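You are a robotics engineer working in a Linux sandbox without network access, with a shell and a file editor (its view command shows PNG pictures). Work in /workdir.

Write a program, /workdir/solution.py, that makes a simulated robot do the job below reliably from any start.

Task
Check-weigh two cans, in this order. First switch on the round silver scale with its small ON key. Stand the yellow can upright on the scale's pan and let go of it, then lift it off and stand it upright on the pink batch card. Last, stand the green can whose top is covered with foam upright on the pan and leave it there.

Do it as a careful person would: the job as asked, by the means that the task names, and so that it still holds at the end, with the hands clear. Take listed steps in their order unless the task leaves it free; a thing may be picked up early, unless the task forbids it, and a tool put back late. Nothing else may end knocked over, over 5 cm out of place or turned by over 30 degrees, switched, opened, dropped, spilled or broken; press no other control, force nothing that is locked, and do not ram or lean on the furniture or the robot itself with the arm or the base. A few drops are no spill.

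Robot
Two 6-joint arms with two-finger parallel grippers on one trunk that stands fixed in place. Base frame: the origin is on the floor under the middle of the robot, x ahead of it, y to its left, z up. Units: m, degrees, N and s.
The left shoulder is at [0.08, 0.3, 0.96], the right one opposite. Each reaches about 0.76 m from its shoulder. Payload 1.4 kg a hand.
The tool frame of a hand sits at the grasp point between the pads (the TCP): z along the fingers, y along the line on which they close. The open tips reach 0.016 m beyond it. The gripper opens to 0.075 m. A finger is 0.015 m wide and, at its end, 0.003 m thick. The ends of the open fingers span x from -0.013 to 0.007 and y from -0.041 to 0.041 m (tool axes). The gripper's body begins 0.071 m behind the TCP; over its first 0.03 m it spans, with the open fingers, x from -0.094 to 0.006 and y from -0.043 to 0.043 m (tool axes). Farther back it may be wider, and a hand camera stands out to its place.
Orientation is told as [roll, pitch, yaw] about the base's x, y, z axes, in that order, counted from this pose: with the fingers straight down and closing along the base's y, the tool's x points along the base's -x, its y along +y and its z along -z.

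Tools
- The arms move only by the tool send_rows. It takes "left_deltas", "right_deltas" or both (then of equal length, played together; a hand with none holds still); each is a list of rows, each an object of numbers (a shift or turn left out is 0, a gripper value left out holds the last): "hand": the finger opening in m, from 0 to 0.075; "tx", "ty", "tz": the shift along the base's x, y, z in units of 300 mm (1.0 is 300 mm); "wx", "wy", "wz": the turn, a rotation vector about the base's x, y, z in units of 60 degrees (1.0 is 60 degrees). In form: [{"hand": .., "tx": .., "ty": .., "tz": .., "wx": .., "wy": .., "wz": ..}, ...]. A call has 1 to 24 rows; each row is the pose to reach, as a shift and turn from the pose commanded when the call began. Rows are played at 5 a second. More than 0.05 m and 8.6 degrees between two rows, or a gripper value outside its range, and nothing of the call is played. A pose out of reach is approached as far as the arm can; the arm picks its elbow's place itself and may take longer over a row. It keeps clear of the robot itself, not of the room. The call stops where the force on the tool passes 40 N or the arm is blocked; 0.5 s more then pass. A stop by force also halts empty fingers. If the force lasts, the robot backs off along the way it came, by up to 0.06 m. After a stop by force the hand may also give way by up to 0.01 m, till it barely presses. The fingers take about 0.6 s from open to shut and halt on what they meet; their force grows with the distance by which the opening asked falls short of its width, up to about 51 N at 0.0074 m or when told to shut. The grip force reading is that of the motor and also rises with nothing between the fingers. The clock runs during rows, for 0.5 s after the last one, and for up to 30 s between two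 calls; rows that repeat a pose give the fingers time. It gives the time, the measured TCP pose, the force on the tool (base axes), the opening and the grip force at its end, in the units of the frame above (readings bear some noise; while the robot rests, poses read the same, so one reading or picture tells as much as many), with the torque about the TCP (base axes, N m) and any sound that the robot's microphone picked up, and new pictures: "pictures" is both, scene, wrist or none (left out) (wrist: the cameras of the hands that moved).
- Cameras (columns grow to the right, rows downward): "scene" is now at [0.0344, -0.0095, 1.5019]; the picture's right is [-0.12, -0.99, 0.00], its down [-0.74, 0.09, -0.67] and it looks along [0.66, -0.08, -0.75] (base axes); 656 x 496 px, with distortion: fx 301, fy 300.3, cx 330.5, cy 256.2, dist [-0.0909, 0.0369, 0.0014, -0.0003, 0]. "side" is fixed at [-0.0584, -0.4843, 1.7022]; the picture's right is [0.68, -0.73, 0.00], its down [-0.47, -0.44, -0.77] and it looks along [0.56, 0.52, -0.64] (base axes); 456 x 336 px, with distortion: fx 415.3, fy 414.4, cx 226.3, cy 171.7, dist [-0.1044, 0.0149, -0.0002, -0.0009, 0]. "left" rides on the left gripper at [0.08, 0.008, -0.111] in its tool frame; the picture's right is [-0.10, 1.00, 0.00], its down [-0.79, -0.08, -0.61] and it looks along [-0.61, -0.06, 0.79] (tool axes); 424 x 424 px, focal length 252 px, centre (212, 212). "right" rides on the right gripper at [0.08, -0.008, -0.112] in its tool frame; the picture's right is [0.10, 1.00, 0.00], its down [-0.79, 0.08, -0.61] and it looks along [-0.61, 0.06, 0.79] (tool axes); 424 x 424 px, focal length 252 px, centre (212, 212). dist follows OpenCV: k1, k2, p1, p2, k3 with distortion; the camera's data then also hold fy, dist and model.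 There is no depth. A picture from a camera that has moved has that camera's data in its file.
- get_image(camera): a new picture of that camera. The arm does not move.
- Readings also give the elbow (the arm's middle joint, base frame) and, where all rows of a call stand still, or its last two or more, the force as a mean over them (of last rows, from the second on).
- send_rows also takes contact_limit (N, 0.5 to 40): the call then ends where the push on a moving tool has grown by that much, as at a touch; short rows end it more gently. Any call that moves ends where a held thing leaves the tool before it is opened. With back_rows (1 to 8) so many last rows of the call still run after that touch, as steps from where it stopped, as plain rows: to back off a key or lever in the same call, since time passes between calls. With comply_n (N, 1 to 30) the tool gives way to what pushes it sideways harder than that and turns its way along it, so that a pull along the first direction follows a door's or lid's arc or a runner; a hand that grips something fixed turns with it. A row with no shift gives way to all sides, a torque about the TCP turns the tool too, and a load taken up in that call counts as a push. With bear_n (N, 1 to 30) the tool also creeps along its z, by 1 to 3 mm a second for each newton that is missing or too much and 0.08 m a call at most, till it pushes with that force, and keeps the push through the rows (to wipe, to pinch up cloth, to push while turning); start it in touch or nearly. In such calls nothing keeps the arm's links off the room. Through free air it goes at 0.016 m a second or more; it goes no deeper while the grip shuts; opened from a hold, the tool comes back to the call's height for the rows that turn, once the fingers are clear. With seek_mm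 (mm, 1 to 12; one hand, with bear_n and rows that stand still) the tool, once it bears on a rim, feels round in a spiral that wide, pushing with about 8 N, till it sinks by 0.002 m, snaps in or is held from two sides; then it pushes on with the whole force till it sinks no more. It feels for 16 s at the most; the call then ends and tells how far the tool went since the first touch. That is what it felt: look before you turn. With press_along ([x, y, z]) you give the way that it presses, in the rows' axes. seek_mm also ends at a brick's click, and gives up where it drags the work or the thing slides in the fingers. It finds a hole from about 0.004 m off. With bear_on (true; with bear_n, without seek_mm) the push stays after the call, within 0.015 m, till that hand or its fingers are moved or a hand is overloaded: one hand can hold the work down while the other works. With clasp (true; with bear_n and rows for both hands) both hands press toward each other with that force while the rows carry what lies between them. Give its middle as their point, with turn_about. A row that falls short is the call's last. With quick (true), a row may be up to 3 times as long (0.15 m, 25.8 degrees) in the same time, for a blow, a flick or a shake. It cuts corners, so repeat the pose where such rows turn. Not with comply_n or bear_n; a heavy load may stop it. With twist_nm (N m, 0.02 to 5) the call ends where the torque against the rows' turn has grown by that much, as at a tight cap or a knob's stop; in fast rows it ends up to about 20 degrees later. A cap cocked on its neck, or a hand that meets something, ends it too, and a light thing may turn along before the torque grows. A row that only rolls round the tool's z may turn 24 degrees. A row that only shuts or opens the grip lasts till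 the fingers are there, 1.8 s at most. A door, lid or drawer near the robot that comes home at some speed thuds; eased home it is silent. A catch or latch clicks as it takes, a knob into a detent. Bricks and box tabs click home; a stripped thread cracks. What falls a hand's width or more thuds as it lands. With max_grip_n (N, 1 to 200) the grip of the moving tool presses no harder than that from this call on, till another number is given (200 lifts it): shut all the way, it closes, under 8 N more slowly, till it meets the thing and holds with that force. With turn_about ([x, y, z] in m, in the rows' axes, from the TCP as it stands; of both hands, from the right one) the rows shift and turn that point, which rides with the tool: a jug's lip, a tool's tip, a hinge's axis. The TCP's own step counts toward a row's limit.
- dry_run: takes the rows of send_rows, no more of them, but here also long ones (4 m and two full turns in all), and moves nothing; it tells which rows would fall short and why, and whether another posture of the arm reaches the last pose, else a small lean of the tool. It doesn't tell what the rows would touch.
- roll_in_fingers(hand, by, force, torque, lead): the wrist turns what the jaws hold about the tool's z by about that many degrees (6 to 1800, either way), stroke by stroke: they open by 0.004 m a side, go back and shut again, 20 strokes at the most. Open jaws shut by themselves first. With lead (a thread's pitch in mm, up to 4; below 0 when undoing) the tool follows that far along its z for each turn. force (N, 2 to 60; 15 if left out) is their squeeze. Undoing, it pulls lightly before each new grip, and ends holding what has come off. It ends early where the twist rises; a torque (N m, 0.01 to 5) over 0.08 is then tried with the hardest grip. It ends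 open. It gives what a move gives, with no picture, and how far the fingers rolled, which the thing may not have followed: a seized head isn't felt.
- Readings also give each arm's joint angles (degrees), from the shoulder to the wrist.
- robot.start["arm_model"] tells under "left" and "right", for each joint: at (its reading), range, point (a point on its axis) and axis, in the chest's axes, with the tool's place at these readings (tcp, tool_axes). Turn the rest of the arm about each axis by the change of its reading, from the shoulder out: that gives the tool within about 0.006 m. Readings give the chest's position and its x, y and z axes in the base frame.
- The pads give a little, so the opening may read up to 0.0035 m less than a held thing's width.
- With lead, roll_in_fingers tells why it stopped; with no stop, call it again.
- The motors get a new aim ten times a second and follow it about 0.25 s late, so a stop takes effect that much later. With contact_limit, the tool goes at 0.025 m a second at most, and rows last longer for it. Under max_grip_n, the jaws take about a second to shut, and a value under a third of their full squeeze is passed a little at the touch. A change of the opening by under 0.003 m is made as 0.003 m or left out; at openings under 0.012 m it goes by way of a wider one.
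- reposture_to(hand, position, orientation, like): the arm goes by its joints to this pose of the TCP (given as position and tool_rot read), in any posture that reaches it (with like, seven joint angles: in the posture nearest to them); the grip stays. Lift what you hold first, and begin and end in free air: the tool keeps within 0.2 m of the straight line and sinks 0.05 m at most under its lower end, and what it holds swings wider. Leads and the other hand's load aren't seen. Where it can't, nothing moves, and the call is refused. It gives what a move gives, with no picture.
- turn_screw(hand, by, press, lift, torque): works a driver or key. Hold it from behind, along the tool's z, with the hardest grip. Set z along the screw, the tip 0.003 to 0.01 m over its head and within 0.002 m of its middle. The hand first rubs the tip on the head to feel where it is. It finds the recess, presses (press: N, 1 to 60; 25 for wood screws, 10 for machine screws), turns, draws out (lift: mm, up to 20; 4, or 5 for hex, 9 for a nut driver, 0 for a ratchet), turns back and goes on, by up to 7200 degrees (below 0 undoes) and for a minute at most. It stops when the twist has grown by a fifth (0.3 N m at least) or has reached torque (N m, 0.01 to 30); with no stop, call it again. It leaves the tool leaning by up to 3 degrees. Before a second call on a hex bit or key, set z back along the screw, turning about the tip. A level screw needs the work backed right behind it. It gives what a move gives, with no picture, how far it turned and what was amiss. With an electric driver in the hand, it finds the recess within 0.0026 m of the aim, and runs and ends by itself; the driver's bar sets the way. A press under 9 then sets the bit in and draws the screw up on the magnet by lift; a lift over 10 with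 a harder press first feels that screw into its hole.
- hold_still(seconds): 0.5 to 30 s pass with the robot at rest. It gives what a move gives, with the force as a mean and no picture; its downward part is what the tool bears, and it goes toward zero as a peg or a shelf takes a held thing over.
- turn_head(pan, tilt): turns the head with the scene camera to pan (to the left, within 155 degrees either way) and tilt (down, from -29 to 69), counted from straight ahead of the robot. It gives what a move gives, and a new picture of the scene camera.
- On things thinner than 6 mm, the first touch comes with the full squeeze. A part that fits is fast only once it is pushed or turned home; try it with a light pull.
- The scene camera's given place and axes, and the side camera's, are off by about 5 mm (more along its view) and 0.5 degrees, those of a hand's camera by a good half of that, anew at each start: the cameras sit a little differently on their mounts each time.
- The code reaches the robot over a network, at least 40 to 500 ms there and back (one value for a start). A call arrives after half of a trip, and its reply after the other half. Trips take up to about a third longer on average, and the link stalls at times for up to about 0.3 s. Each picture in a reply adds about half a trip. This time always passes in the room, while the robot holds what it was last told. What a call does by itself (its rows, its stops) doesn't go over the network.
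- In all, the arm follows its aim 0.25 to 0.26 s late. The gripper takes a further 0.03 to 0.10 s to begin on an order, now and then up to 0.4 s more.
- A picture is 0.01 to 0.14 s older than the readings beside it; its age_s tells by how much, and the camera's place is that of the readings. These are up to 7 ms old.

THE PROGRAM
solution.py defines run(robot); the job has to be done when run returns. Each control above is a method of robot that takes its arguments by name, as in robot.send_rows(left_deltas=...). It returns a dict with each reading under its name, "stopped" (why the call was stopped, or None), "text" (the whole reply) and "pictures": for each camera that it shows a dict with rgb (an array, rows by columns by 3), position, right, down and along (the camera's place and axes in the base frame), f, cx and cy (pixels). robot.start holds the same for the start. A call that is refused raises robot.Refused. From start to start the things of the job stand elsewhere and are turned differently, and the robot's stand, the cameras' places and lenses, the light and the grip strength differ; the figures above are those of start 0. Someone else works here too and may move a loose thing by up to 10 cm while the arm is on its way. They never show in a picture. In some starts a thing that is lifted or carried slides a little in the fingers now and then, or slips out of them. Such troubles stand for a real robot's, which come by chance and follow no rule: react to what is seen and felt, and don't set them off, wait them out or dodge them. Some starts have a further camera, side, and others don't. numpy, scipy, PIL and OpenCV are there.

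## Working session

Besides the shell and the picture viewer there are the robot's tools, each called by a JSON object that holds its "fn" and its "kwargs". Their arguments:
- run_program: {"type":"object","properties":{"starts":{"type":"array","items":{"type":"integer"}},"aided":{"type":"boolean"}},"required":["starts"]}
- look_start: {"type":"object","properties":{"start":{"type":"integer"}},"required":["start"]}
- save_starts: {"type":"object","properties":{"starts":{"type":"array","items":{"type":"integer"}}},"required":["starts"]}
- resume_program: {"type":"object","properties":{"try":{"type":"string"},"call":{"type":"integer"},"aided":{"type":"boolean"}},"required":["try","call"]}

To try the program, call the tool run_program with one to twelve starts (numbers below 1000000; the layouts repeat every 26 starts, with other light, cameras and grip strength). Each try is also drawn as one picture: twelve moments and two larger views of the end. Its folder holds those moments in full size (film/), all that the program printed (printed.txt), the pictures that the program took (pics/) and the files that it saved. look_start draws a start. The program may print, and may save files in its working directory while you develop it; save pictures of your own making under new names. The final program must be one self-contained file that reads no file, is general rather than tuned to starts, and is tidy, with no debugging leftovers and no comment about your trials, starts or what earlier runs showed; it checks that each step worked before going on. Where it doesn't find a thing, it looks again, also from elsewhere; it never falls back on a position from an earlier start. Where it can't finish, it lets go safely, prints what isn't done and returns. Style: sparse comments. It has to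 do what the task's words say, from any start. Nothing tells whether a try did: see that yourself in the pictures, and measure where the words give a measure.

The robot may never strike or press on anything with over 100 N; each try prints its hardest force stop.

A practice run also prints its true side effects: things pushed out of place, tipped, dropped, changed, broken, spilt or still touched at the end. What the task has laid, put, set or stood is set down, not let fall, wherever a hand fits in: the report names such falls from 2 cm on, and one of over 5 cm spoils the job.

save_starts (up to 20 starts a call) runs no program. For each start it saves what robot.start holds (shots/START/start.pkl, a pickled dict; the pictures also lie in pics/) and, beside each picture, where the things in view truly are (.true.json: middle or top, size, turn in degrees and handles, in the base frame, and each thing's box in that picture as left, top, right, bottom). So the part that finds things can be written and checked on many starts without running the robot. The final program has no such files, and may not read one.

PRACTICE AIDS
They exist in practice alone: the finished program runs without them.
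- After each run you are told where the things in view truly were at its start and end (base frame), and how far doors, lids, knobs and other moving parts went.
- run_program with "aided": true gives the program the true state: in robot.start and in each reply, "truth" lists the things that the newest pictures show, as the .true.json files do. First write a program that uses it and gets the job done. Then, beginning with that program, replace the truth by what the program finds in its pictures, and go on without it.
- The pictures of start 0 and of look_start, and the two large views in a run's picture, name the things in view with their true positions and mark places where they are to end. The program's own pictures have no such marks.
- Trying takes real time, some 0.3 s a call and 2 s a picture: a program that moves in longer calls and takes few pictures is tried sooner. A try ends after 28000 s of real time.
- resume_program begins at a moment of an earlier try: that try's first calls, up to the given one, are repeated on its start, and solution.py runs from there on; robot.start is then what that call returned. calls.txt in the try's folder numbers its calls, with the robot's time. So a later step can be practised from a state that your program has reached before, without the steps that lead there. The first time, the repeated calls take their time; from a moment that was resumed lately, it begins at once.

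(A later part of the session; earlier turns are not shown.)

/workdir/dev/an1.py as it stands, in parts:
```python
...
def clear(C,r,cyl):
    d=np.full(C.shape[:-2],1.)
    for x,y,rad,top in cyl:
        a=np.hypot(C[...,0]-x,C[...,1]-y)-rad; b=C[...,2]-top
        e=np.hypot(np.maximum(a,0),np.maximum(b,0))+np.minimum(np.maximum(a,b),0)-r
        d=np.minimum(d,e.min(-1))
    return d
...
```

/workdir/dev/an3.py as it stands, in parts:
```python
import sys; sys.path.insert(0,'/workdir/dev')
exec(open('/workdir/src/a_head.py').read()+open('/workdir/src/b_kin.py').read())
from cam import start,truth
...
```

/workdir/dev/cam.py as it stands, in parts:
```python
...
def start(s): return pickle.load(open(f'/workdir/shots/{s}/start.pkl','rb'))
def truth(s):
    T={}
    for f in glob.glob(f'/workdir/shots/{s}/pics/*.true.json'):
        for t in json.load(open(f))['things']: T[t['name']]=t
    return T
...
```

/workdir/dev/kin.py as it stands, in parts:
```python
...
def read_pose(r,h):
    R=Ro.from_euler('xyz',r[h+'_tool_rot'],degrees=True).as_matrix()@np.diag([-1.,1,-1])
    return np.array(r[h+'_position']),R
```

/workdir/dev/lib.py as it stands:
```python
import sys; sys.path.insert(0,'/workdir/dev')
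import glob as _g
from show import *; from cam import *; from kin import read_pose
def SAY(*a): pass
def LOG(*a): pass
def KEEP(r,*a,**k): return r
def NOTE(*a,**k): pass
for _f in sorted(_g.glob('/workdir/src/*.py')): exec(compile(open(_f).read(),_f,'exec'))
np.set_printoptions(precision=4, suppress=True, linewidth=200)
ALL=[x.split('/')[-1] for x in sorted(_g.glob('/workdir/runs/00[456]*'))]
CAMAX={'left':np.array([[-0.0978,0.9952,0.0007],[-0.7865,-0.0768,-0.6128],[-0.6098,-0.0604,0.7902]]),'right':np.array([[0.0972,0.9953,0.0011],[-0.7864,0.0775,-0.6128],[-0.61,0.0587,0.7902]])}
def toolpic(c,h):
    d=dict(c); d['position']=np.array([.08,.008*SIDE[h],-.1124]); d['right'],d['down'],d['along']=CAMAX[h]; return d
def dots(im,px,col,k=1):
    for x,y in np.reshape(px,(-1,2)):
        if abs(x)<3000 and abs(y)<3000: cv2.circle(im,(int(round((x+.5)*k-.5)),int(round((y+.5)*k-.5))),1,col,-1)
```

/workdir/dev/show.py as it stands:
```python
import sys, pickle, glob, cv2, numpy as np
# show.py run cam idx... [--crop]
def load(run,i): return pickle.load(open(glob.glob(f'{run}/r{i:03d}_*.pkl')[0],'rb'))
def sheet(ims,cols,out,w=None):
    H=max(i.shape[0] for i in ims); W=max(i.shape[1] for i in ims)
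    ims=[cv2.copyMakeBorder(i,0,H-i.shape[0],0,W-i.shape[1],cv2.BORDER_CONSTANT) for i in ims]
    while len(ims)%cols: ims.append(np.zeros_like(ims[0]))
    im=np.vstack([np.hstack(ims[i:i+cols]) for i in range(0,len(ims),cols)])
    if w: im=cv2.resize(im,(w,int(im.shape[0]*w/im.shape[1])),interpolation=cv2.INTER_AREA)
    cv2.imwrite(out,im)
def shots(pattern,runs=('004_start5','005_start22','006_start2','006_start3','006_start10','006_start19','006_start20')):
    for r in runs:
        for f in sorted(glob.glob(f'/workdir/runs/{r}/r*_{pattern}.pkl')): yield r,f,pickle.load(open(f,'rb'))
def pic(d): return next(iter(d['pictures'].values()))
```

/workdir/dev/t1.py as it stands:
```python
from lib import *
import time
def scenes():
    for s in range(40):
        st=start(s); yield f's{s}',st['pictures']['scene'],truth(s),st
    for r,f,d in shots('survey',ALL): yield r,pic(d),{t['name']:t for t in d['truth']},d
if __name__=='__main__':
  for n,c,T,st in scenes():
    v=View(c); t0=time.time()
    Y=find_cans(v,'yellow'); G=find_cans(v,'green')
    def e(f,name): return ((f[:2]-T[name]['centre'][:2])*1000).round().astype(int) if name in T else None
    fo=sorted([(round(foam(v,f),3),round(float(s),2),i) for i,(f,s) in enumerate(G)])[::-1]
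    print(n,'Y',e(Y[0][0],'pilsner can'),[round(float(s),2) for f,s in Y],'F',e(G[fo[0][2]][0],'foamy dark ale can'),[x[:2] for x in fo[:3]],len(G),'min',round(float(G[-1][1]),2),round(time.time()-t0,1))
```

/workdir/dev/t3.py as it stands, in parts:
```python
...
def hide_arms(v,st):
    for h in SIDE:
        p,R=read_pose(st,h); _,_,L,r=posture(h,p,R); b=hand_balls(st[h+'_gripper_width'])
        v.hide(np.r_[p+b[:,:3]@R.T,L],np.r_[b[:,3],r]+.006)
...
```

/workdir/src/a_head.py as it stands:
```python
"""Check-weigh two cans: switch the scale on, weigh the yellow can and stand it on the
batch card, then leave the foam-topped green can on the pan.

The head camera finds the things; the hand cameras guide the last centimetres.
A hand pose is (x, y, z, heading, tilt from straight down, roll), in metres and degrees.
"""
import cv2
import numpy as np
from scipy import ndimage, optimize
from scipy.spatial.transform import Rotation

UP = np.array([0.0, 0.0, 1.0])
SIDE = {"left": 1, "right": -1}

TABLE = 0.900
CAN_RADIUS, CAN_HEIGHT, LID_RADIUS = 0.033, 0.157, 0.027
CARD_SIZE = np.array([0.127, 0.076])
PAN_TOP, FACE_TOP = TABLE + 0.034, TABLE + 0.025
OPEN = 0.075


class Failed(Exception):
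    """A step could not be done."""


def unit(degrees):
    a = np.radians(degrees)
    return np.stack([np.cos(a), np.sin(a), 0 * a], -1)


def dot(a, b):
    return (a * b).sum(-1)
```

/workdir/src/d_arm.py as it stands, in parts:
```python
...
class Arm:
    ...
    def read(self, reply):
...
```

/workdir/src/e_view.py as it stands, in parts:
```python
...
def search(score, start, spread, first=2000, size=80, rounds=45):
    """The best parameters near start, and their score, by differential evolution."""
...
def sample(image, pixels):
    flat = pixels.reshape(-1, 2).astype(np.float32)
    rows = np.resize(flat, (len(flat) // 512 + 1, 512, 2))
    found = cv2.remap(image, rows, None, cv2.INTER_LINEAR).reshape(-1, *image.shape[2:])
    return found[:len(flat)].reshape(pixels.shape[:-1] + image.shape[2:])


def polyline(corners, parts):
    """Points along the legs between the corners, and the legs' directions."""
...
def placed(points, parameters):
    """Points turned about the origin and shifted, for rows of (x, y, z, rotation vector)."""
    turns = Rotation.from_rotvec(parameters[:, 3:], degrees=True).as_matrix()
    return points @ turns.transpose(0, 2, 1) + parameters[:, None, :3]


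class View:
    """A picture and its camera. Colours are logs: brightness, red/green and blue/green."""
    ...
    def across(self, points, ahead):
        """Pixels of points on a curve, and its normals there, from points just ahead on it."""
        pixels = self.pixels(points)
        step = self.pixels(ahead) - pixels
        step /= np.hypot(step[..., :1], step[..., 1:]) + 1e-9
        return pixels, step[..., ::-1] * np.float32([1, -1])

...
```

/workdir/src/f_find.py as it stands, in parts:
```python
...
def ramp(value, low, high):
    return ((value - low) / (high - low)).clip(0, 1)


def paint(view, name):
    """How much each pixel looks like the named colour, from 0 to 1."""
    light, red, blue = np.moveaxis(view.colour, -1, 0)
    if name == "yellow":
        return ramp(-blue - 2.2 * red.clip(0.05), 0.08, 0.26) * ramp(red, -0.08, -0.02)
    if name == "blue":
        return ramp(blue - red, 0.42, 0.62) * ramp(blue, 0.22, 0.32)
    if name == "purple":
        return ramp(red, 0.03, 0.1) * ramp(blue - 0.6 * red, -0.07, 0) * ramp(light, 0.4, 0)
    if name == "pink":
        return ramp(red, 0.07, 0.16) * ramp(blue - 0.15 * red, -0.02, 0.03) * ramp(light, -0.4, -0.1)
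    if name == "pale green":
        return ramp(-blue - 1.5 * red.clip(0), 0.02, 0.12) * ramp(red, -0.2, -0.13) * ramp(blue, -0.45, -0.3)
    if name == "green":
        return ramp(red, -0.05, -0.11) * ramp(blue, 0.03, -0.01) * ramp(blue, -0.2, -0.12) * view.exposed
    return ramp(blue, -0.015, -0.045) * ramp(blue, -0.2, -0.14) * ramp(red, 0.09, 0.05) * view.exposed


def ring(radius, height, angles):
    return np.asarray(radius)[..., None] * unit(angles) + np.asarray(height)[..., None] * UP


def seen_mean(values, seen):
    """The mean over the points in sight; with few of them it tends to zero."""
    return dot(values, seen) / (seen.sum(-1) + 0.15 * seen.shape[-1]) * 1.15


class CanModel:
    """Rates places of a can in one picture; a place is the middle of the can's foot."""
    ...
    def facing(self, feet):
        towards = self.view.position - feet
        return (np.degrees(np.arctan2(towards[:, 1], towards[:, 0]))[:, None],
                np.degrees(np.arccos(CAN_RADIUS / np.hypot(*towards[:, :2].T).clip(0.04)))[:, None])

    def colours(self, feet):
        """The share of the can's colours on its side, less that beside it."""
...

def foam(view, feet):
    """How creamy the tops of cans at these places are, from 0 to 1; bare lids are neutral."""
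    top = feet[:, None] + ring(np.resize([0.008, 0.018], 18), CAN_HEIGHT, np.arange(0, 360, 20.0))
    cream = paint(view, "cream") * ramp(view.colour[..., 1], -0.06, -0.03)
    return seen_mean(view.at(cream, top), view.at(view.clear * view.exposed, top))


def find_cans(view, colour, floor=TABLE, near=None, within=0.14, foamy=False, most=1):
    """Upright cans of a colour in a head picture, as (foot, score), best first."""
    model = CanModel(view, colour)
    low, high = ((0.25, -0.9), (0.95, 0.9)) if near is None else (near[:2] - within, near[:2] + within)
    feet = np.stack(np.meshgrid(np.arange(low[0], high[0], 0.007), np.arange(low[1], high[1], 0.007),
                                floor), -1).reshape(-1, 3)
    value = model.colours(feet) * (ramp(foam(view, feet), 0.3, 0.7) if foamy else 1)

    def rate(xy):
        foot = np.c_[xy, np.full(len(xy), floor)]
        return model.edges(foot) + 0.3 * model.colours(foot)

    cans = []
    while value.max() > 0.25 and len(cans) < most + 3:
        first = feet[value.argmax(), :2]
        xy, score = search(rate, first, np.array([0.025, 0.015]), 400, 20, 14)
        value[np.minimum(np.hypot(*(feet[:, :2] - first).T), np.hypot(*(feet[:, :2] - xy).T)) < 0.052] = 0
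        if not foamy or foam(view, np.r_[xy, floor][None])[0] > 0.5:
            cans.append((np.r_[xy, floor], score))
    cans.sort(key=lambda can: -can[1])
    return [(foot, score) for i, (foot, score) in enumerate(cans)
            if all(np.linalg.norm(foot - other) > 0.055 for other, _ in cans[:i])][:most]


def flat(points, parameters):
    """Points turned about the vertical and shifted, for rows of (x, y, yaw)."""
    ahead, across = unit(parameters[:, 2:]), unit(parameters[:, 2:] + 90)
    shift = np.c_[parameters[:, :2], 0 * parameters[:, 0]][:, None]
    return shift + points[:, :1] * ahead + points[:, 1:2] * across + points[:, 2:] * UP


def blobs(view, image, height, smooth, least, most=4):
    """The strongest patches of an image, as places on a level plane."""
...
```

```bash
cd /workdir && python3 - <<'E'
s=open('src/f_find.py').read()
a=s.index('def find_cans'); b=s.index('def flat')
s=s[:a]+'''def grid(middle, within, step):
    """Places on a level square."""
    x, y = (np.arange(m - w, m + w, step) for m, w in zip(middle, np.broadcast_to(within, 2)))
    return np.stack(np.meshgrid(x, y, middle[2]), -1).reshape(-1, 3)


def peaks(places, value, least, most):
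    """The best places, no nearer to each other than two cans can stand."""
    value, found = value.copy(), []
    while value.max() > least and len(found) < most:
        found.append(places[value.argmax()])
        value[np.linalg.norm(places - found[-1], axis=1) < 0.056] = 0
    return found


def find_can(view, colour, middle, within):
    """The yellow or the foam-topped green can in a head picture: its foot, and a score."""
    model, feet = CanModel(view, colour), grid(middle, within, 0.007)

    def topped(places):
        return ramp(foam(view, places), 0.3, 0.7) if colour == "green" else np.ones(len(places))

    def rate(xy):
        places = np.c_[xy, np.full(len(xy), middle[2])]
        return model.edges(places) + 0.3 * model.colours(places)

    best = None, 0.0
    for first in peaks(feet, model.colours(feet) * topped(feet), 0.25, 3):
        xy, score = search(rate, first[:2], np.array([0.025, 0.015]), 400, 20, 14)
        foot = np.r_[xy, middle[2]]
        if score > best[1] and topped(foot[None])[0] > 0.5:
            best = foot, score
    return best


def find_lids(view, middle, within):
    """The feet of green cans with bare lids, also where they hide each other's sides."""
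    model, feet = CanModel(view, "green"), grid(middle, within, 0.004)
    bearing, _ = model.facing(feet)
    green = model.maps[..., 0]
    collar = view.at(green, feet[:, None] + ring(0.031, 0.143, bearing + np.linspace(-70, 70, 7))).mean(1)
    feet, collar = feet[collar > 0.3], collar[collar > 0.3]
    if not len(feet):
        return []
    angles = np.arange(0, 360, 18.0)
    lid = view.at(green, feet[:, None] + ring(0.02, CAN_HEIGHT, angles)).mean(1)
    rim = view.edges(*view.across(*(feet[:, None] + ring(LID_RADIUS, CAN_HEIGHT, angles + step)
                                    for step in (0, 2)))).mean(1)
    return peaks(feet, rim * collar * (1 - 2 * lid), LIDT, 12)


'''+s[b:]
s=s.replace("def foam","LIDT=.2\ndef foam")
s+='''

def circle(centre, radius, count):
    angles = np.arange(count) * 360 / count
    return centre + radius * unit(angles), unit(angles + 90)


class ScaleModel:
    """Rates poses of the scale. Its frame stands on the table under the pan, x to the display."""

    def __init__(self, view):
        self.view, self.glass = view, paint(view, "pale green")
        corners = DISPLAY + DISPLAY_HALF * [[1, 1, 0], [-1, 1, 0], [-1, -1, 0], [1, -1, 0], [1, 1, 0]]
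        curves = [circle(PAN_HEIGHT * UP, PAN_RADIUS, 32), polyline(corners, [3, 5, 3, 5]),
                  circle(ON_KEY, KEY_RADIUS, 8), circle(ON_KEY * [1, -1, 1], KEY_RADIUS, 8)]
        points, directions = (np.concatenate(part) for part in zip(*curves))
        frame = polyline(corners, [3, 5, 3, 5])[0] - DISPLAY
        self.points = np.concatenate([points, points + 0.001 * directions,
                                      DISPLAY + 0.7 * frame, DISPLAY + frame + 0.004 * np.sign(frame) * (
                                          np.abs(frame) > 0.99 * DISPLAY_HALF),
                                      circle(ON_KEY, 0.003, 4)[0], circle(ON_KEY * [1, -1, 1], 0.003, 4)[0],
                                      circle(ON_KEY, 0.012, 4)[0], circle(ON_KEY * [1, -1, 1], 0.012, 4)[0]])

    def rate(self, points, blur=1.0):
        view = self.view
        curve, ahead, inner, outer, keys, round_keys = np.split(points, [64, 128, 144, 160, 168], 1)
        pixels, normals = view.across(curve, ahead)
        edges = seen_mean(view.edges(pixels, normals, blur), sample(view.clear, pixels))
        glass = seen_mean(view.at(self.glass, inner) - view.at(self.glass, outer), view.at(view.clear, inner))
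        light = view.colour[..., 0]
        dark = np.tanh((view.at(light, round_keys) - view.at(light, keys)) / 0.3).clip(0)
        return edges + 0.4 * glass + 0.15 * seen_mean(dark, view.at(view.clear, keys))


def find_scale(view):
    """The scale in a head picture: (x, y, yaw), and a score."""
    model = ScaleModel(view)
    points = model.points - DISPLAY * [1, 0, 0] + TABLE * UP
    fits = [search(lambda p: model.rate(flat(points, p)), np.r_[xy, 0], np.array([0.008, 0.008, 180]),
                   1200, 30, 20) for xy in blobs(view, model.glass, TABLE + DISPLAY[2], 0.006, 0.15, 8)]
    if not fits:
        return None, 0.0
    (x, y, yaw), score = max(fits, key=lambda fit: fit[1])
    return np.r_[[x, y] - DISPLAY[0] * unit(yaw)[:2], yaw], score
'''
open('src/f_find.py','w').write(s)
s=open('src/a_head.py').read()
s=s.replace("PAN_TOP, FACE_TOP = TABLE + 0.034, TABLE + 0.025\n","""PAN_RADIUS, PAN_HEIGHT = 0.064, 0.034
ON_KEY, KEY_RADIUS = np.array([0.0776, -0.0357, 0.025]), 0.007
DISPLAY, DISPLAY_HALF = np.array([0.079, 0.0, 0.024]), np.array([0.0085, 0.018, 0.0])
""")
open('src/a_head.py','w').write(s)
E
cd dev; cat > t4.py <<'E'
from t3 import *
R=[];O=[];S=[]
for n,c,T,st in scenes():
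    v=View(c); hide_arms(v,st); pan=np.array(T['scale pan']['top'][:2])
    e0=np.array(find_can(v,'yellow',np.array([.6,0,.9]),[.35,.9])[0][:2])-T['pilsner can']['centre'][:2]
    t=time.time(); sc,val=find_scale(v); t=time.time()-t
    S.append((round(float(val),2),n,((sc[:2]-pan-e0)*1000).round().astype(int).tolist(),round((sc[2]+49+180)%360-180)))
    L=find_lids(v,np.r_[pan,.9],.32)
    rows=pan+np.array([(-.16,-.046),(-.166,-.116),(-.154,-.187),(-.152,-.266)])
    rs=[min([np.linalg.norm(f[:2]-r-e0) for f in L],default=1) for r in rows]; R.append(rs)
    if max(rs[:3])>.012: print(n,(np.array(rs)*1000).round(),end='; ')
    O+=[(n,(f[:2]-pan).round(2).tolist()) for f in L if not(abs(f[0]-pan[0]+.16)<.04 and f[1]<pan[1]-.02)]
print(); print('other',O); print(sorted(S)[:14]); A=np.array([s[2]+[s[3]] for s in S]); print(np.median(A,0),np.abs(A).max(0),t)
E
python3 t4.py | sed 's/array//; s/  */ /g'
```

```text
s3 [ 3. 72. 143. 222.]; s5 [11. 8. 12. 18.]; s8 [11. 14. 14. 83.]; s22 [ 9. 12. 61. 17.]; s25 [ 9. 12. 9. 11.]; s29 [ 10. 73. 144. 223.]; s31 [ 6. 12. 70. 10.]; s32 [ 4. 67. 7. 8.]; 004_start5 [ 9. 12. 16. 18.]; 005_start3 [ 5. 7. 78. 157.]; 006_start3 [ 5. 5. 75. 153.]; 
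other [('s36', [-0.1, 0.3])]
[(0.42, '005_start22', [-134, -234], 164), (0.43, 's13', [-255, -41], 54), (0.43, 's24', [-108, -275], -116), (0.44, 's11', [242, 318], -107), (0.44, 's37', [12, 199], 148), (0.45, 's14', [-84, -228], -178), (0.45, 's4', [-90, -188], -163), (0.46, '006_start19', [-91, -401], -109), (0.46, 's36', [106, 293], 83), (0.46, 's38', [-99, -183], -163), (0.47, 's22', [-19, -362], -83), (0.48, 's7', [-98, -189], -163), (0.5, '005_start16', [287, 874], -87), (0.5, 's16', [282, 875], -74)]
[ -1. -2.5 -16. ] [311 987 178] 0.2941317558288574
```

```bash
cd /workdir/dev; cat > t5.py <<'E'
from t3 import *
ims=[];out=[]
for n,c,T,st in scenes():
    v=View(c); hide_arms(v,st); pan=np.array(T['scale pan']['top'][:2]); m=ScaleModel(v); pts=m.points+TABLE*UP
    p,val=search(lambda p:m.rate(flat(pts,p)),np.r_[pan,-49],np.array([.025,.02,5]),1500,30,20)
    d=p[:2]+.079*unit(p[2])[:2]; B=blobs(v,m.glass,.924,.006,.05,200); k=np.linalg.norm(B-d,axis=1)
    out.append((n,round(float(val),2),int(k.argmin()),round(k.min()*1000)))
    if n in ('s13','s24','s11','s3','005_start22','s16'):
        u=v.pixels(np.r_[pan,.92]).astype(int); o=u-[40,40]; k=3
        def crop(a): return cv2.resize(a[o[1]:o[1]+75,o[0]:o[0]+84],None,fx=k,fy=k,interpolation=cv2.INTER_CUBIC)
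        im=crop(c['rgb'][...,::-1].copy()); dots(im,v.pixels(flat(pts[:64],p[None]))-o,(0,0,255),k); ims+=[im,crop(np.dstack([m.glass*255]*3).astype(np.uint8))]
print(out); sheet(ims,6,'/tmp/a.png')
E
python3 t5.py
```

```text
[('s0', 0.65, 8, 8), ('s1', 0.65, 10, 7), ('s2', 0.62, 4, 2), ('s3', 0.47, 31, 7), ('s4', 0.65, 11, 4), ('s5', 0.7, 4, 10), ('s6', 0.66, 11, 8), ('s7', 0.63, 8, 7), ('s8', 0.65, 13, 7), ('s9', 0.62, 9, 9), ('s10', 0.63, 18, 8), ('s11', 0.63, 8, 9), ('s12', 0.66, 9, 8), ('s13', 0.66, 11, 2), ('s14', 0.64, 9, 3), ('s15', 0.68, 6, 9), ('s16', 0.56, 10, 1), ('s17', 0.71, 5, 7), ('s18', 0.56, 16, 5), ('s19', 0.73, 4, 6), ('s20', 0.66, 7, 9), ('s21', 0.57, 16, 2), ('s22', 0.68, 9, 4), ('s23', 0.61, 17, 9), ('s24', 0.59, 16, 5), ('s25', 0.64, 1, 2), ('s26', 0.66, 10, 9), ('s27', 0.68, 7, 6), ('s28', 0.64, 17, 7), ('s29', 0.52, 18, 7), ('s30', 0.66, 16, 3), ('s31', 0.52, 17, 2), ('s32', 0.61, 3, 4), ('s33', 0.61, 7, 4), ('s34', 0.64, 9, 3), ('s35', 0.59, 21, 1), ('s36', 0.63, 8, 4), ('s37', 0.62, 17, 2), ('s38', 0.63, 9, 2), ('s39', 0.55, 13, 3), ('004_start5', 0.72, 7, 2), ('005_start10', 0.63, 13, 2), ('005_start16', 0.53, 13, 2), ('005_start19', 0.68, 11, 3), ('005_start2', 0.64, 3, 6), ('005_start20', 0.67, 11, 6), ('005_start22', 0.66, 14, 7), ('005_start3', 0.47, 40, 134), ('005_start30', 0.66, 22, 7), ('006_start10', 0.63, 10, 1), ('006_start19', 0.68, 9, 6), ('006_start2', 0.62, 4, 7), ('006_start20', 0.67, 11, 6), ('006_start3', 0.48, 39, 136)]
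```

View /tmp/a.png

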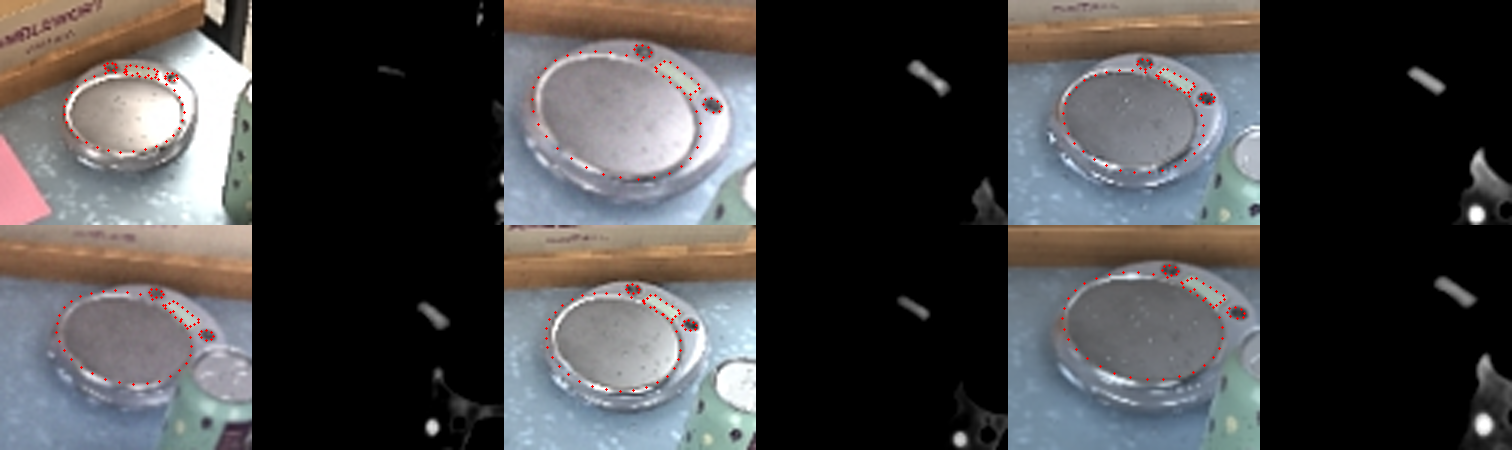

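```bash
cd /workdir && python3 - <<'E'
s=open('src/f_find.py').read()
a=s.index('def circle')
s=s[:a]+'''def circle(centre, radius, count):
    angles = np.arange(count) * 360 / count
    return centre + radius * unit(angles), unit(angles + 90)


def rectangle(centre, half):
    return polyline(centre + half * [[1, 1, 0], [-1, 1, 0], [-1, -1, 0], [1, -1, 0], [1, 1, 0]], [3, 5, 3, 5])


class ScaleModel:
    """Rates poses of the scale. Its frame stands on the table under the pan, x to the display."""

    def __init__(self, view):
        self.view = view
        self.greenness = -view.colour[..., 1] - view.colour[..., 2]
        keys = [ON_KEY, ON_KEY * [1, -1, 1]]
        curves = [circle(PAN_HEIGHT * UP, PAN_RADIUS, 32), rectangle(DISPLAY, DISPLAY_HALF),
                  *(circle(key, KEY_RADIUS, 8) for key in keys)]
        points, directions = (np.concatenate(part) for part in zip(*curves))
        patches = [rectangle(DISPLAY, DISPLAY_HALF + [d, d, 0]) for d in (-0.003, 0.003)]
        patches += [circle(key, radius, 4) for radius in (0.004, 0.012) for key in keys]
        self.points = np.concatenate([points, points + 0.001 * directions, *(p for p, _ in patches)])

    def rate(self, points, blur=1.0):
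        view, light = self.view, self.view.colour[..., 0]
        curve, ahead, glass, frame, keys, round_keys = np.split(points, [64, 128, 144, 160, 168], 1)
        pixels, normals = view.across(curve, ahead)
        edges = seen_mean(view.edges(pixels, normals, blur), sample(view.clear, pixels))
        green = ramp(view.at(self.greenness, glass) - view.at(self.greenness, frame), 0, 0.12)
        dark = ramp(view.at(light, round_keys) - view.at(light, keys), 0, 0.4)
        return (edges + 0.3 * seen_mean(green, view.at(view.clear, glass))
                + 0.15 * seen_mean(dark, view.at(view.clear, keys)))


def find_scale(view, middle, within):
    """The scale in a head picture: (x, y, yaw), and a score."""
    model, places = ScaleModel(view), grid(middle, within, 0.004)
    rim, directions = circle(PAN_HEIGHT * UP, PAN_RADIUS, 24)
    places = places[np.abs(view.at(view.colour[..., 1:], places + PAN_HEIGHT * UP)).max(1) < 0.1]
    round_edge = view.edges(*view.across(places[:, None] + rim, places[:, None] + rim + 0.001 * directions))
    points = model.points + TABLE * UP
    fits = [search(lambda p: model.rate(flat(points, p)), np.r_[place[:2], 0],
                   np.array([0.012, 0.012, 180]), 2000, 40, 20)
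            for place in peaks(places, round_edge.mean(1), 0.12, 5)]
    return max(fits, key=lambda fit: fit[1], default=(None, 0.0))
'''
s=s.replace('''    if name == "pale green":
        return ramp(-blue - 1.5 * red.clip(0), 0.02, 0.12) * ramp(red, -0.2, -0.13) * ramp(blue, -0.45, -0.3)
''','').replace("LIDT=.2\n","").replace("LIDT","0.2")
open('src/f_find.py','w').write(s)
E
cat > src/g_hand.py <<'E'

# ---------------------------------------------------------------- the hand cameras

FINGER = np.array([(-0.035, 0, -0.03), (-0.011, 0, 0.009), (0.0075, 0, 0.012), (0.0075, 0.002, 0.012),
                   (0.0084, 0.006, -0.0155), (0.007, 0.02, -0.045), (0.007, 0.025, -0.06),
                   (-0.06, 0, -0.06)])


class HandCamera:
    """A hand's camera. The fingers in its pictures tell where it really sits."""

    def __init__(self, picture, position, axes):
        view = View(picture)
        self.place, self.axes = (view.position - position) @ axes, view.axes @ axes
        self.shift, self.sureness = np.zeros(3), 0.0

    def view(self, picture, opening):
        """The picture without the gripper, and the tool's position and axes as it was taken."""
        view = View(picture)
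        axes = view.axes.T @ self.axes
        position = view.position - axes @ self.place
        if opening > 0.06:
            self.calibrate(view, position, axes, opening)
        view.position -= axes @ self.shift
        for side in (1, -1):
            finger = view.pixels(position + (FINGER + [0, opening / 2, 0]) * [1, side, 1] @ axes.T)
            cv2.fillPoly(view.clear, [finger.round().astype(np.int32)], 0)
        view.clear[280:] = 0
        view.clear = cv2.erode(view.clear, np.ones((7, 7)))
        return view, position, axes

    def calibrate(self, view, position, axes, opening):
        points, directions = polyline(FINGER[:6] + [0, opening / 2, 0], [8, 2, 2, 7, 7])
        points, directions = (np.r_[p, p * [1, -1, 1]] for p in (points, directions))
        outward = 1.5 * np.repeat([1, -1], len(points) // 2)[:, None]

        def rate(shifts):
            moved = position + (points + shifts[:, None]) @ axes.T
            pixels, normals = view.across(moved, moved + 0.002 * directions @ axes.T)
            outside, inside = (sample(view.colour[..., 0], pixels + way * outward * normals)
                               for way in (1, -1))
            return np.tanh((outside - inside) / 0.6).mean(1) - 0.01 * dot(shifts, shifts) / 0.005 ** 2

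        shift, sureness = search(rate, np.zeros(3), np.full(3, 0.009), 1500, 30, 25)
        if sureness > max(0.5, self.sureness):
            self.shift, self.sureness = shift, sureness


def measure_scale(view, scale, within):
    """The scale as the hand sees it: its ON key, its pose (shift, turn about the key), and a score."""
    model = ScaleModel(view)
    key = flat(ON_KEY[None] + TABLE * UP, scale[None])[0, 0]
    points = flat(model.points + TABLE * UP, scale[None])[0] - key
    spread = np.array([within, within, 0.015, 5, 5, 6])

    def rate(blur):
        return lambda p: model.rate(key + placed(points, p), blur) - 0.012 * dot(p / spread, p / spread)

    rough, _ = search(rate(2.5), np.zeros(6), spread, 5000, 100, 30)
    pose, score = search(rate(1.0), rough, np.array([0.005, 0.005, 0.005, 3, 3, 3]), 1000, 60, 40)
    return key + pose[:3], key + placed(points, pose[None])[0], score
E
cd dev; cat > t6.py <<'E'
from lib import *
import time
def camera(r,h):
    st=start(int(r.split('start')[1])); cam=HandCamera(st['pictures'][h],*read_pose(st,h))
    for _,f,d in shots('park_'+h,(r,)): cam.view(pic(d),.075)
    return cam
if __name__=='__main__':
  ims=[]; fits=[]
  for r,f,d in shots('key'):
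    cam=camera(r,'right'); v,p,R=cam.view(pic(d),0); pan=truth(int(r.split('start')[1]))['scale pan']['top']
    t=time.time(); key,pts,val=measure_scale(v,np.r_[pan[:2],-49],.025)
    print(r,cam.shift*1000,round(float(cam.sureness),2),((key-np.array(pan)-[.024,-.082,-.009])*1000).round(1),round(float(val),2),round(time.time()-t,1))
    px=v.pixels(pts[:64]); o=(v.pixels(key)-[70,40]).astype(int).clip(0); im=cv2.resize(pic(d)['rgb'][o[1]:o[1]+130,o[0]:o[0]+170,::-1],None,fx=2.2,fy=2.2,interpolation=cv2.INTER_CUBIC)
    dots(im,px-o,(0,0,255),2.2); ims.append(im)
  sheet([ims[i] for i in (0,2,3,5,6,9,11,12,14,15,18,20)],4,'/tmp/a.png')
E
python3 t6.py
```

```text
004_start5 [-3.8211 -1.859   4.9489] 0.78 [-0.3  2.7  6.9] 0.88 0.2
004_start5 [-3.8211 -1.859   4.9489] 0.78 [-2.5 -1.2 11.3] 0.83 0.2
004_start5 [-3.8211 -1.859   4.9489] 0.78 [-4.7 -4.8 11.5] 0.8 0.2
005_start22 [-2.5339 -0.4951 -0.0216] 0.8 [ 0.5  2.8 -4.6] 0.87 0.2
005_start22 [-2.5339 -0.4951 -0.0216] 0.8 [ 1.6  2.8 -3.5] 0.81 0.2
005_start22 [-2.5339 -0.4951 -0.0216] 0.8 [-0.7 -0.1  0.7] 0.8 0.2
006_start2 [-3.1329  4.2019  2.5675] 0.8 [ 5.9  4.2 -6. ] 0.86 0.2
006_start2 [-3.1329  4.2019  2.5675] 0.8 [ 6.2  2.5 -4.9] 0.81 0.2
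006_start2 [-3.1329  4.2019  2.5675] 0.8 [ 6.5  2.3 -4.6] 0.79 0.2
006_start3 [ 0.5726  2.2359 -2.1292] 0.83 [ 1.8 -7.3  7.3] 0.79 0.2
006_start3 [ 0.5726  2.2359 -2.1292] 0.83 [ 2.6 -3.7  6.4] 0.77 0.2
006_start3 [ 0.5726  2.2359 -2.1292] 0.83 [ -1.3 -11.   12.7] 0.8 0.2
006_start10 [ 4.7131 -0.5385 -2.7646] 0.83 [-3.8  1.3 -0.3] 0.84 0.2
006_start10 [ 4.7131 -0.5385 -2.7646] 0.83 [-4.3 -0.1 -0.4] 0.81 0.2
006_start10 [ 4.7131 -0.5385 -2.7646] 0.83 [-4.4 -1.5  0.6] 0.78 0.2
006_start19 [-3.7929 -0.1437  3.7079] 0.88 [ 4.   1.3 -0. ] 0.76 0.2
006_start19 [-3.7929 -0.1437  3.7079] 0.88 [ 4.1  1.3 -1.7] 0.64 0.2
006_start19 [-3.7929 -0.1437  3.7079] 0.88 [3.3 0.3 3.4] 0.57 0.2
006_start20 [ 0.538  -0.8099  1.2985] 0.83 [-3.5  2.9 -3.9] 0.86 0.2
006_start20 [ 0.538  -0.8099  1.2985] 0.83 [ 0.6  6.8 -6.5] 0.84 0.2
006_start20 [ 0.538  -0.8099  1.2985] 0.83 [ 4.1  8.7 -9.6] 0.78 0.2
```

View /tmp/a.png

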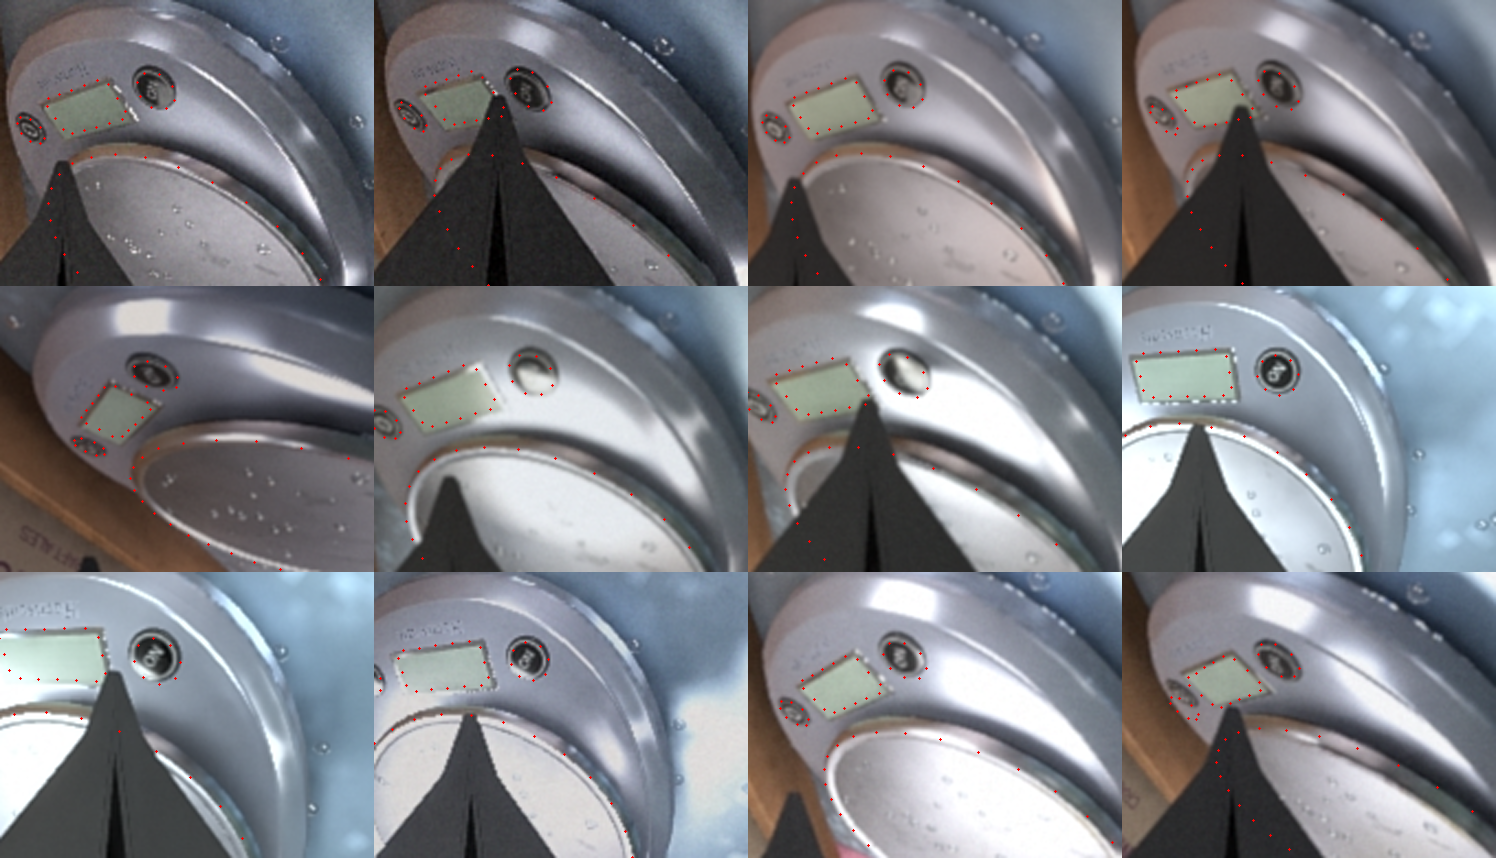

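```bash
cd /workdir/dev; cat > t7.py <<'E'
from t6 import *
G=[]
for r in ('004_start5','005_start22','006_start2','006_start3','006_start10','006_start19','006_start20'):
    cam=camera(r,'right'); pan=truth(int(r.split('start')[1]))['scale pan']['top']
    G.append(([cam.view(pic(d),0)[0] for _,f,d in shots('key',(r,))],np.r_[pan[:2],-49]))
names='r1 h1 r2 h2 dx dy dz hx hy kr zx zy zz zr ka'.split()
m=np.array([.063,.034,.066,.029,.079,0,.024,.009,.019,.0075,.0776,.037,.024,.006,.0357])
def model(m):
    r1,h1,r2,h2,dx,dy,dz,hx,hy,kr,zx,zy,zz,zr,ka=m
    on=np.array([np.sqrt(.0854**2-ka**2),-ka,.025])
    a=np.linspace(-120,10,12)
    cs=[circle(h1*UP,r1,32),(ring(r2,h2,a),unit(a+90)),rectangle(np.array([dx,dy,dz]),np.array([hx,hy,0])),circle(on,kr,10),circle(np.array([zx,zy,zz]),zr,8)]
    P,D=(np.concatenate(p) for p in zip(*cs)); return P,P+.001*D,on
def rate(views,sc,m,p,blur=1.0):
    P,A,on=model(m); key=flat(on[None]+TABLE*UP,sc[None])[0,0]
    P,A=(key+placed(flat(q+TABLE*UP,sc[None])[0]-key,p) for q in (P,A)); t=0
    for v in views:
        px,n=v.across(P,A); t=t+seen_mean(v.edges(px,n,blur,.1),sample(v.clear,px))
    return t/len(views)
X=[]
for views,sc in G:
    key,pts,_=measure_scale(views[0],sc,.025); k0=flat(ON_KEY[None]+TABLE*UP,sc[None])[0,0]
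    X.append(search(lambda p:rate(views,sc,m,p,1.5),np.r_[key-k0,0,0,0],np.array([.004,.004,.004,5,5,5]),3000,60,40)[0])
for it in range(5):
    f=lambda q:-sum(rate(v,sc,q/1000,x[None])[0] for (v,sc),x in zip(G,X))/7
    m=optimize.minimize(f,m*1000,method='Powell',bounds=[(a-2,a+2) for a in m*1000],options=dict(maxfev=500,xtol=.05)).x/1000
    X=[search(lambda p:rate(v,sc,m,p),x,np.array([.003,.003,.003,2,2,2]),500,40,40)[0] for (v,sc),x in zip(G,X)]
    print({n:round(float(a)*1000,1) for n,a in zip(names,m)},round(f(m*1000),3))
print((np.array(X)*[1000,1000,1000,1,1,1]).round(1)); print((np.mean(X,0)*[1000,1000,1000,1,1,1]).round(1))
for (views,sc),x in zip(G,X):
    print([((search(lambda p:rate([v],sc,m,p),x,np.array([.008,.008,.008,4,4,4]),3000,60,50)[0]-x)[:3]*1000).round(1).tolist() for v in views])
ims=[]
for (views,sc),x in list(zip(G,X))[:6]:
    v=views[0]; P,A,on=model(m); key=flat(on[None]+TABLE*UP,sc[None])[0,0]; P=key+placed(flat(P+TABLE*UP,sc[None])[0]-key,x[None])[0]
    o=(v.pixels(key+x[:3])-[80,50]).astype(int).clip(0); im=cv2.resize(v.rgb[o[1]:o[1]+180,o[0]:o[0]+200,::-1].astype(np.uint8),None,fx=2.5,fy=2.5,interpolation=cv2.INTER_CUBIC)
    dots(im,v.pixels(P)-o,(0,0,255),2.5); ims.append(im)
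sheet(ims,3,'/tmp/a.png')
E
python3 t7.py
```

```text
{'r1': 63.1, 'h1': 33.6, 'r2': 65.8, 'h2': 29.0, 'dx': 77.3, 'dy': 1.0, 'dz': 24.5, 'hx': 8.0, 'hy': 19.2, 'kr': 7.7, 'zx': 78.8, 'zy': 35.3, 'zz': 24.5, 'zr': 7.8, 'ka': 35.6} -0.334
{'r1': 63.1, 'h1': 33.6, 'r2': 65.3, 'h2': 28.6, 'dx': 77.1, 'dy': 0.9, 'dz': 24.6, 'hx': 8.1, 'hy': 19.0, 'kr': 7.8, 'zx': 78.9, 'zy': 35.3, 'zz': 24.4, 'zr': 7.9, 'ka': 35.5} -0.338
{'r1': 63.1, 'h1': 33.5, 'r2': 64.9, 'h2': 28.7, 'dx': 77.1, 'dy': 0.8, 'dz': 24.8, 'hx': 7.9, 'hy': 19.0, 'kr': 7.8, 'zx': 78.8, 'zy': 35.9, 'zz': 24.2, 'zr': 8.0, 'ka': 35.5} -0.344
{'r1': 63.1, 'h1': 33.5, 'r2': 64.7, 'h2': 28.7, 'dx': 77.1, 'dy': 0.6, 'dz': 24.8, 'hx': 7.9, 'hy': 19.1, 'kr': 7.8, 'zx': 78.7, 'zy': 35.8, 'zz': 24.3, 'zr': 7.8, 'ka': 35.6} -0.345
{'r1': 63.0, 'h1': 33.5, 'r2': 64.7, 'h2': 28.7, 'dx': 77.1, 'dy': 0.7, 'dz': 24.8, 'hx': 7.9, 'hy': 18.9, 'kr': 7.8, 'zx': 78.7, 'zy': 35.8, 'zz': 24.3, 'zr': 7.8, 'ka': 35.8} -0.345
[[ 1.1  4.   4.5  3.3 -1.4 -3.4]
 [-2.2 -5.   1.9  2.4  2.5 -1.3]
 [ 3.7 -1.4 -3.  -0.9  0.2  1. ]
 [ 2.7 -6.   3.5  0.3 -5.  -1.2]
 [-3.3  3.  -5.8  1.4 -3.  -4. ]
 [ 5.1  0.9 -0.2 -0.2 -0.2  2.6]
 [ 0.9  4.1 -6.5  3.4  3.  -1.4]]
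[ 1.2 -0.1 -0.8  1.4 -0.5 -1.1]
[[-0.8, -2.2, 2.4], [-1.0, -2.0, 1.9], [-3.8, -6.3, 4.9]]
[[3.1, 6.0, -7.2], [1.5, 2.8, -3.0], [0.5, 0.9, -0.5]]
[[3.7, 5.0, -4.2], [0.9, 1.1, -0.2], [-1.1, 0.5, 0.0]]
[[-0.7, -0.7, 1.7], [-1.3, -0.1, 2.1], [-2.0, -0.7, 3.5]]
[[0.1, -1.8, 3.9], [-0.7, -3.2, 4.5], [-0.3, -2.0, 1.6]]
[[0.5, 0.7, -1.9], [-0.0, -0.6, 0.7], [-0.2, -0.5, -0.5]]
[[-1.7, 0.1, -0.5], [-0.4, 0.2, -0.4], [-0.5, -2.1, 1.1]]
```

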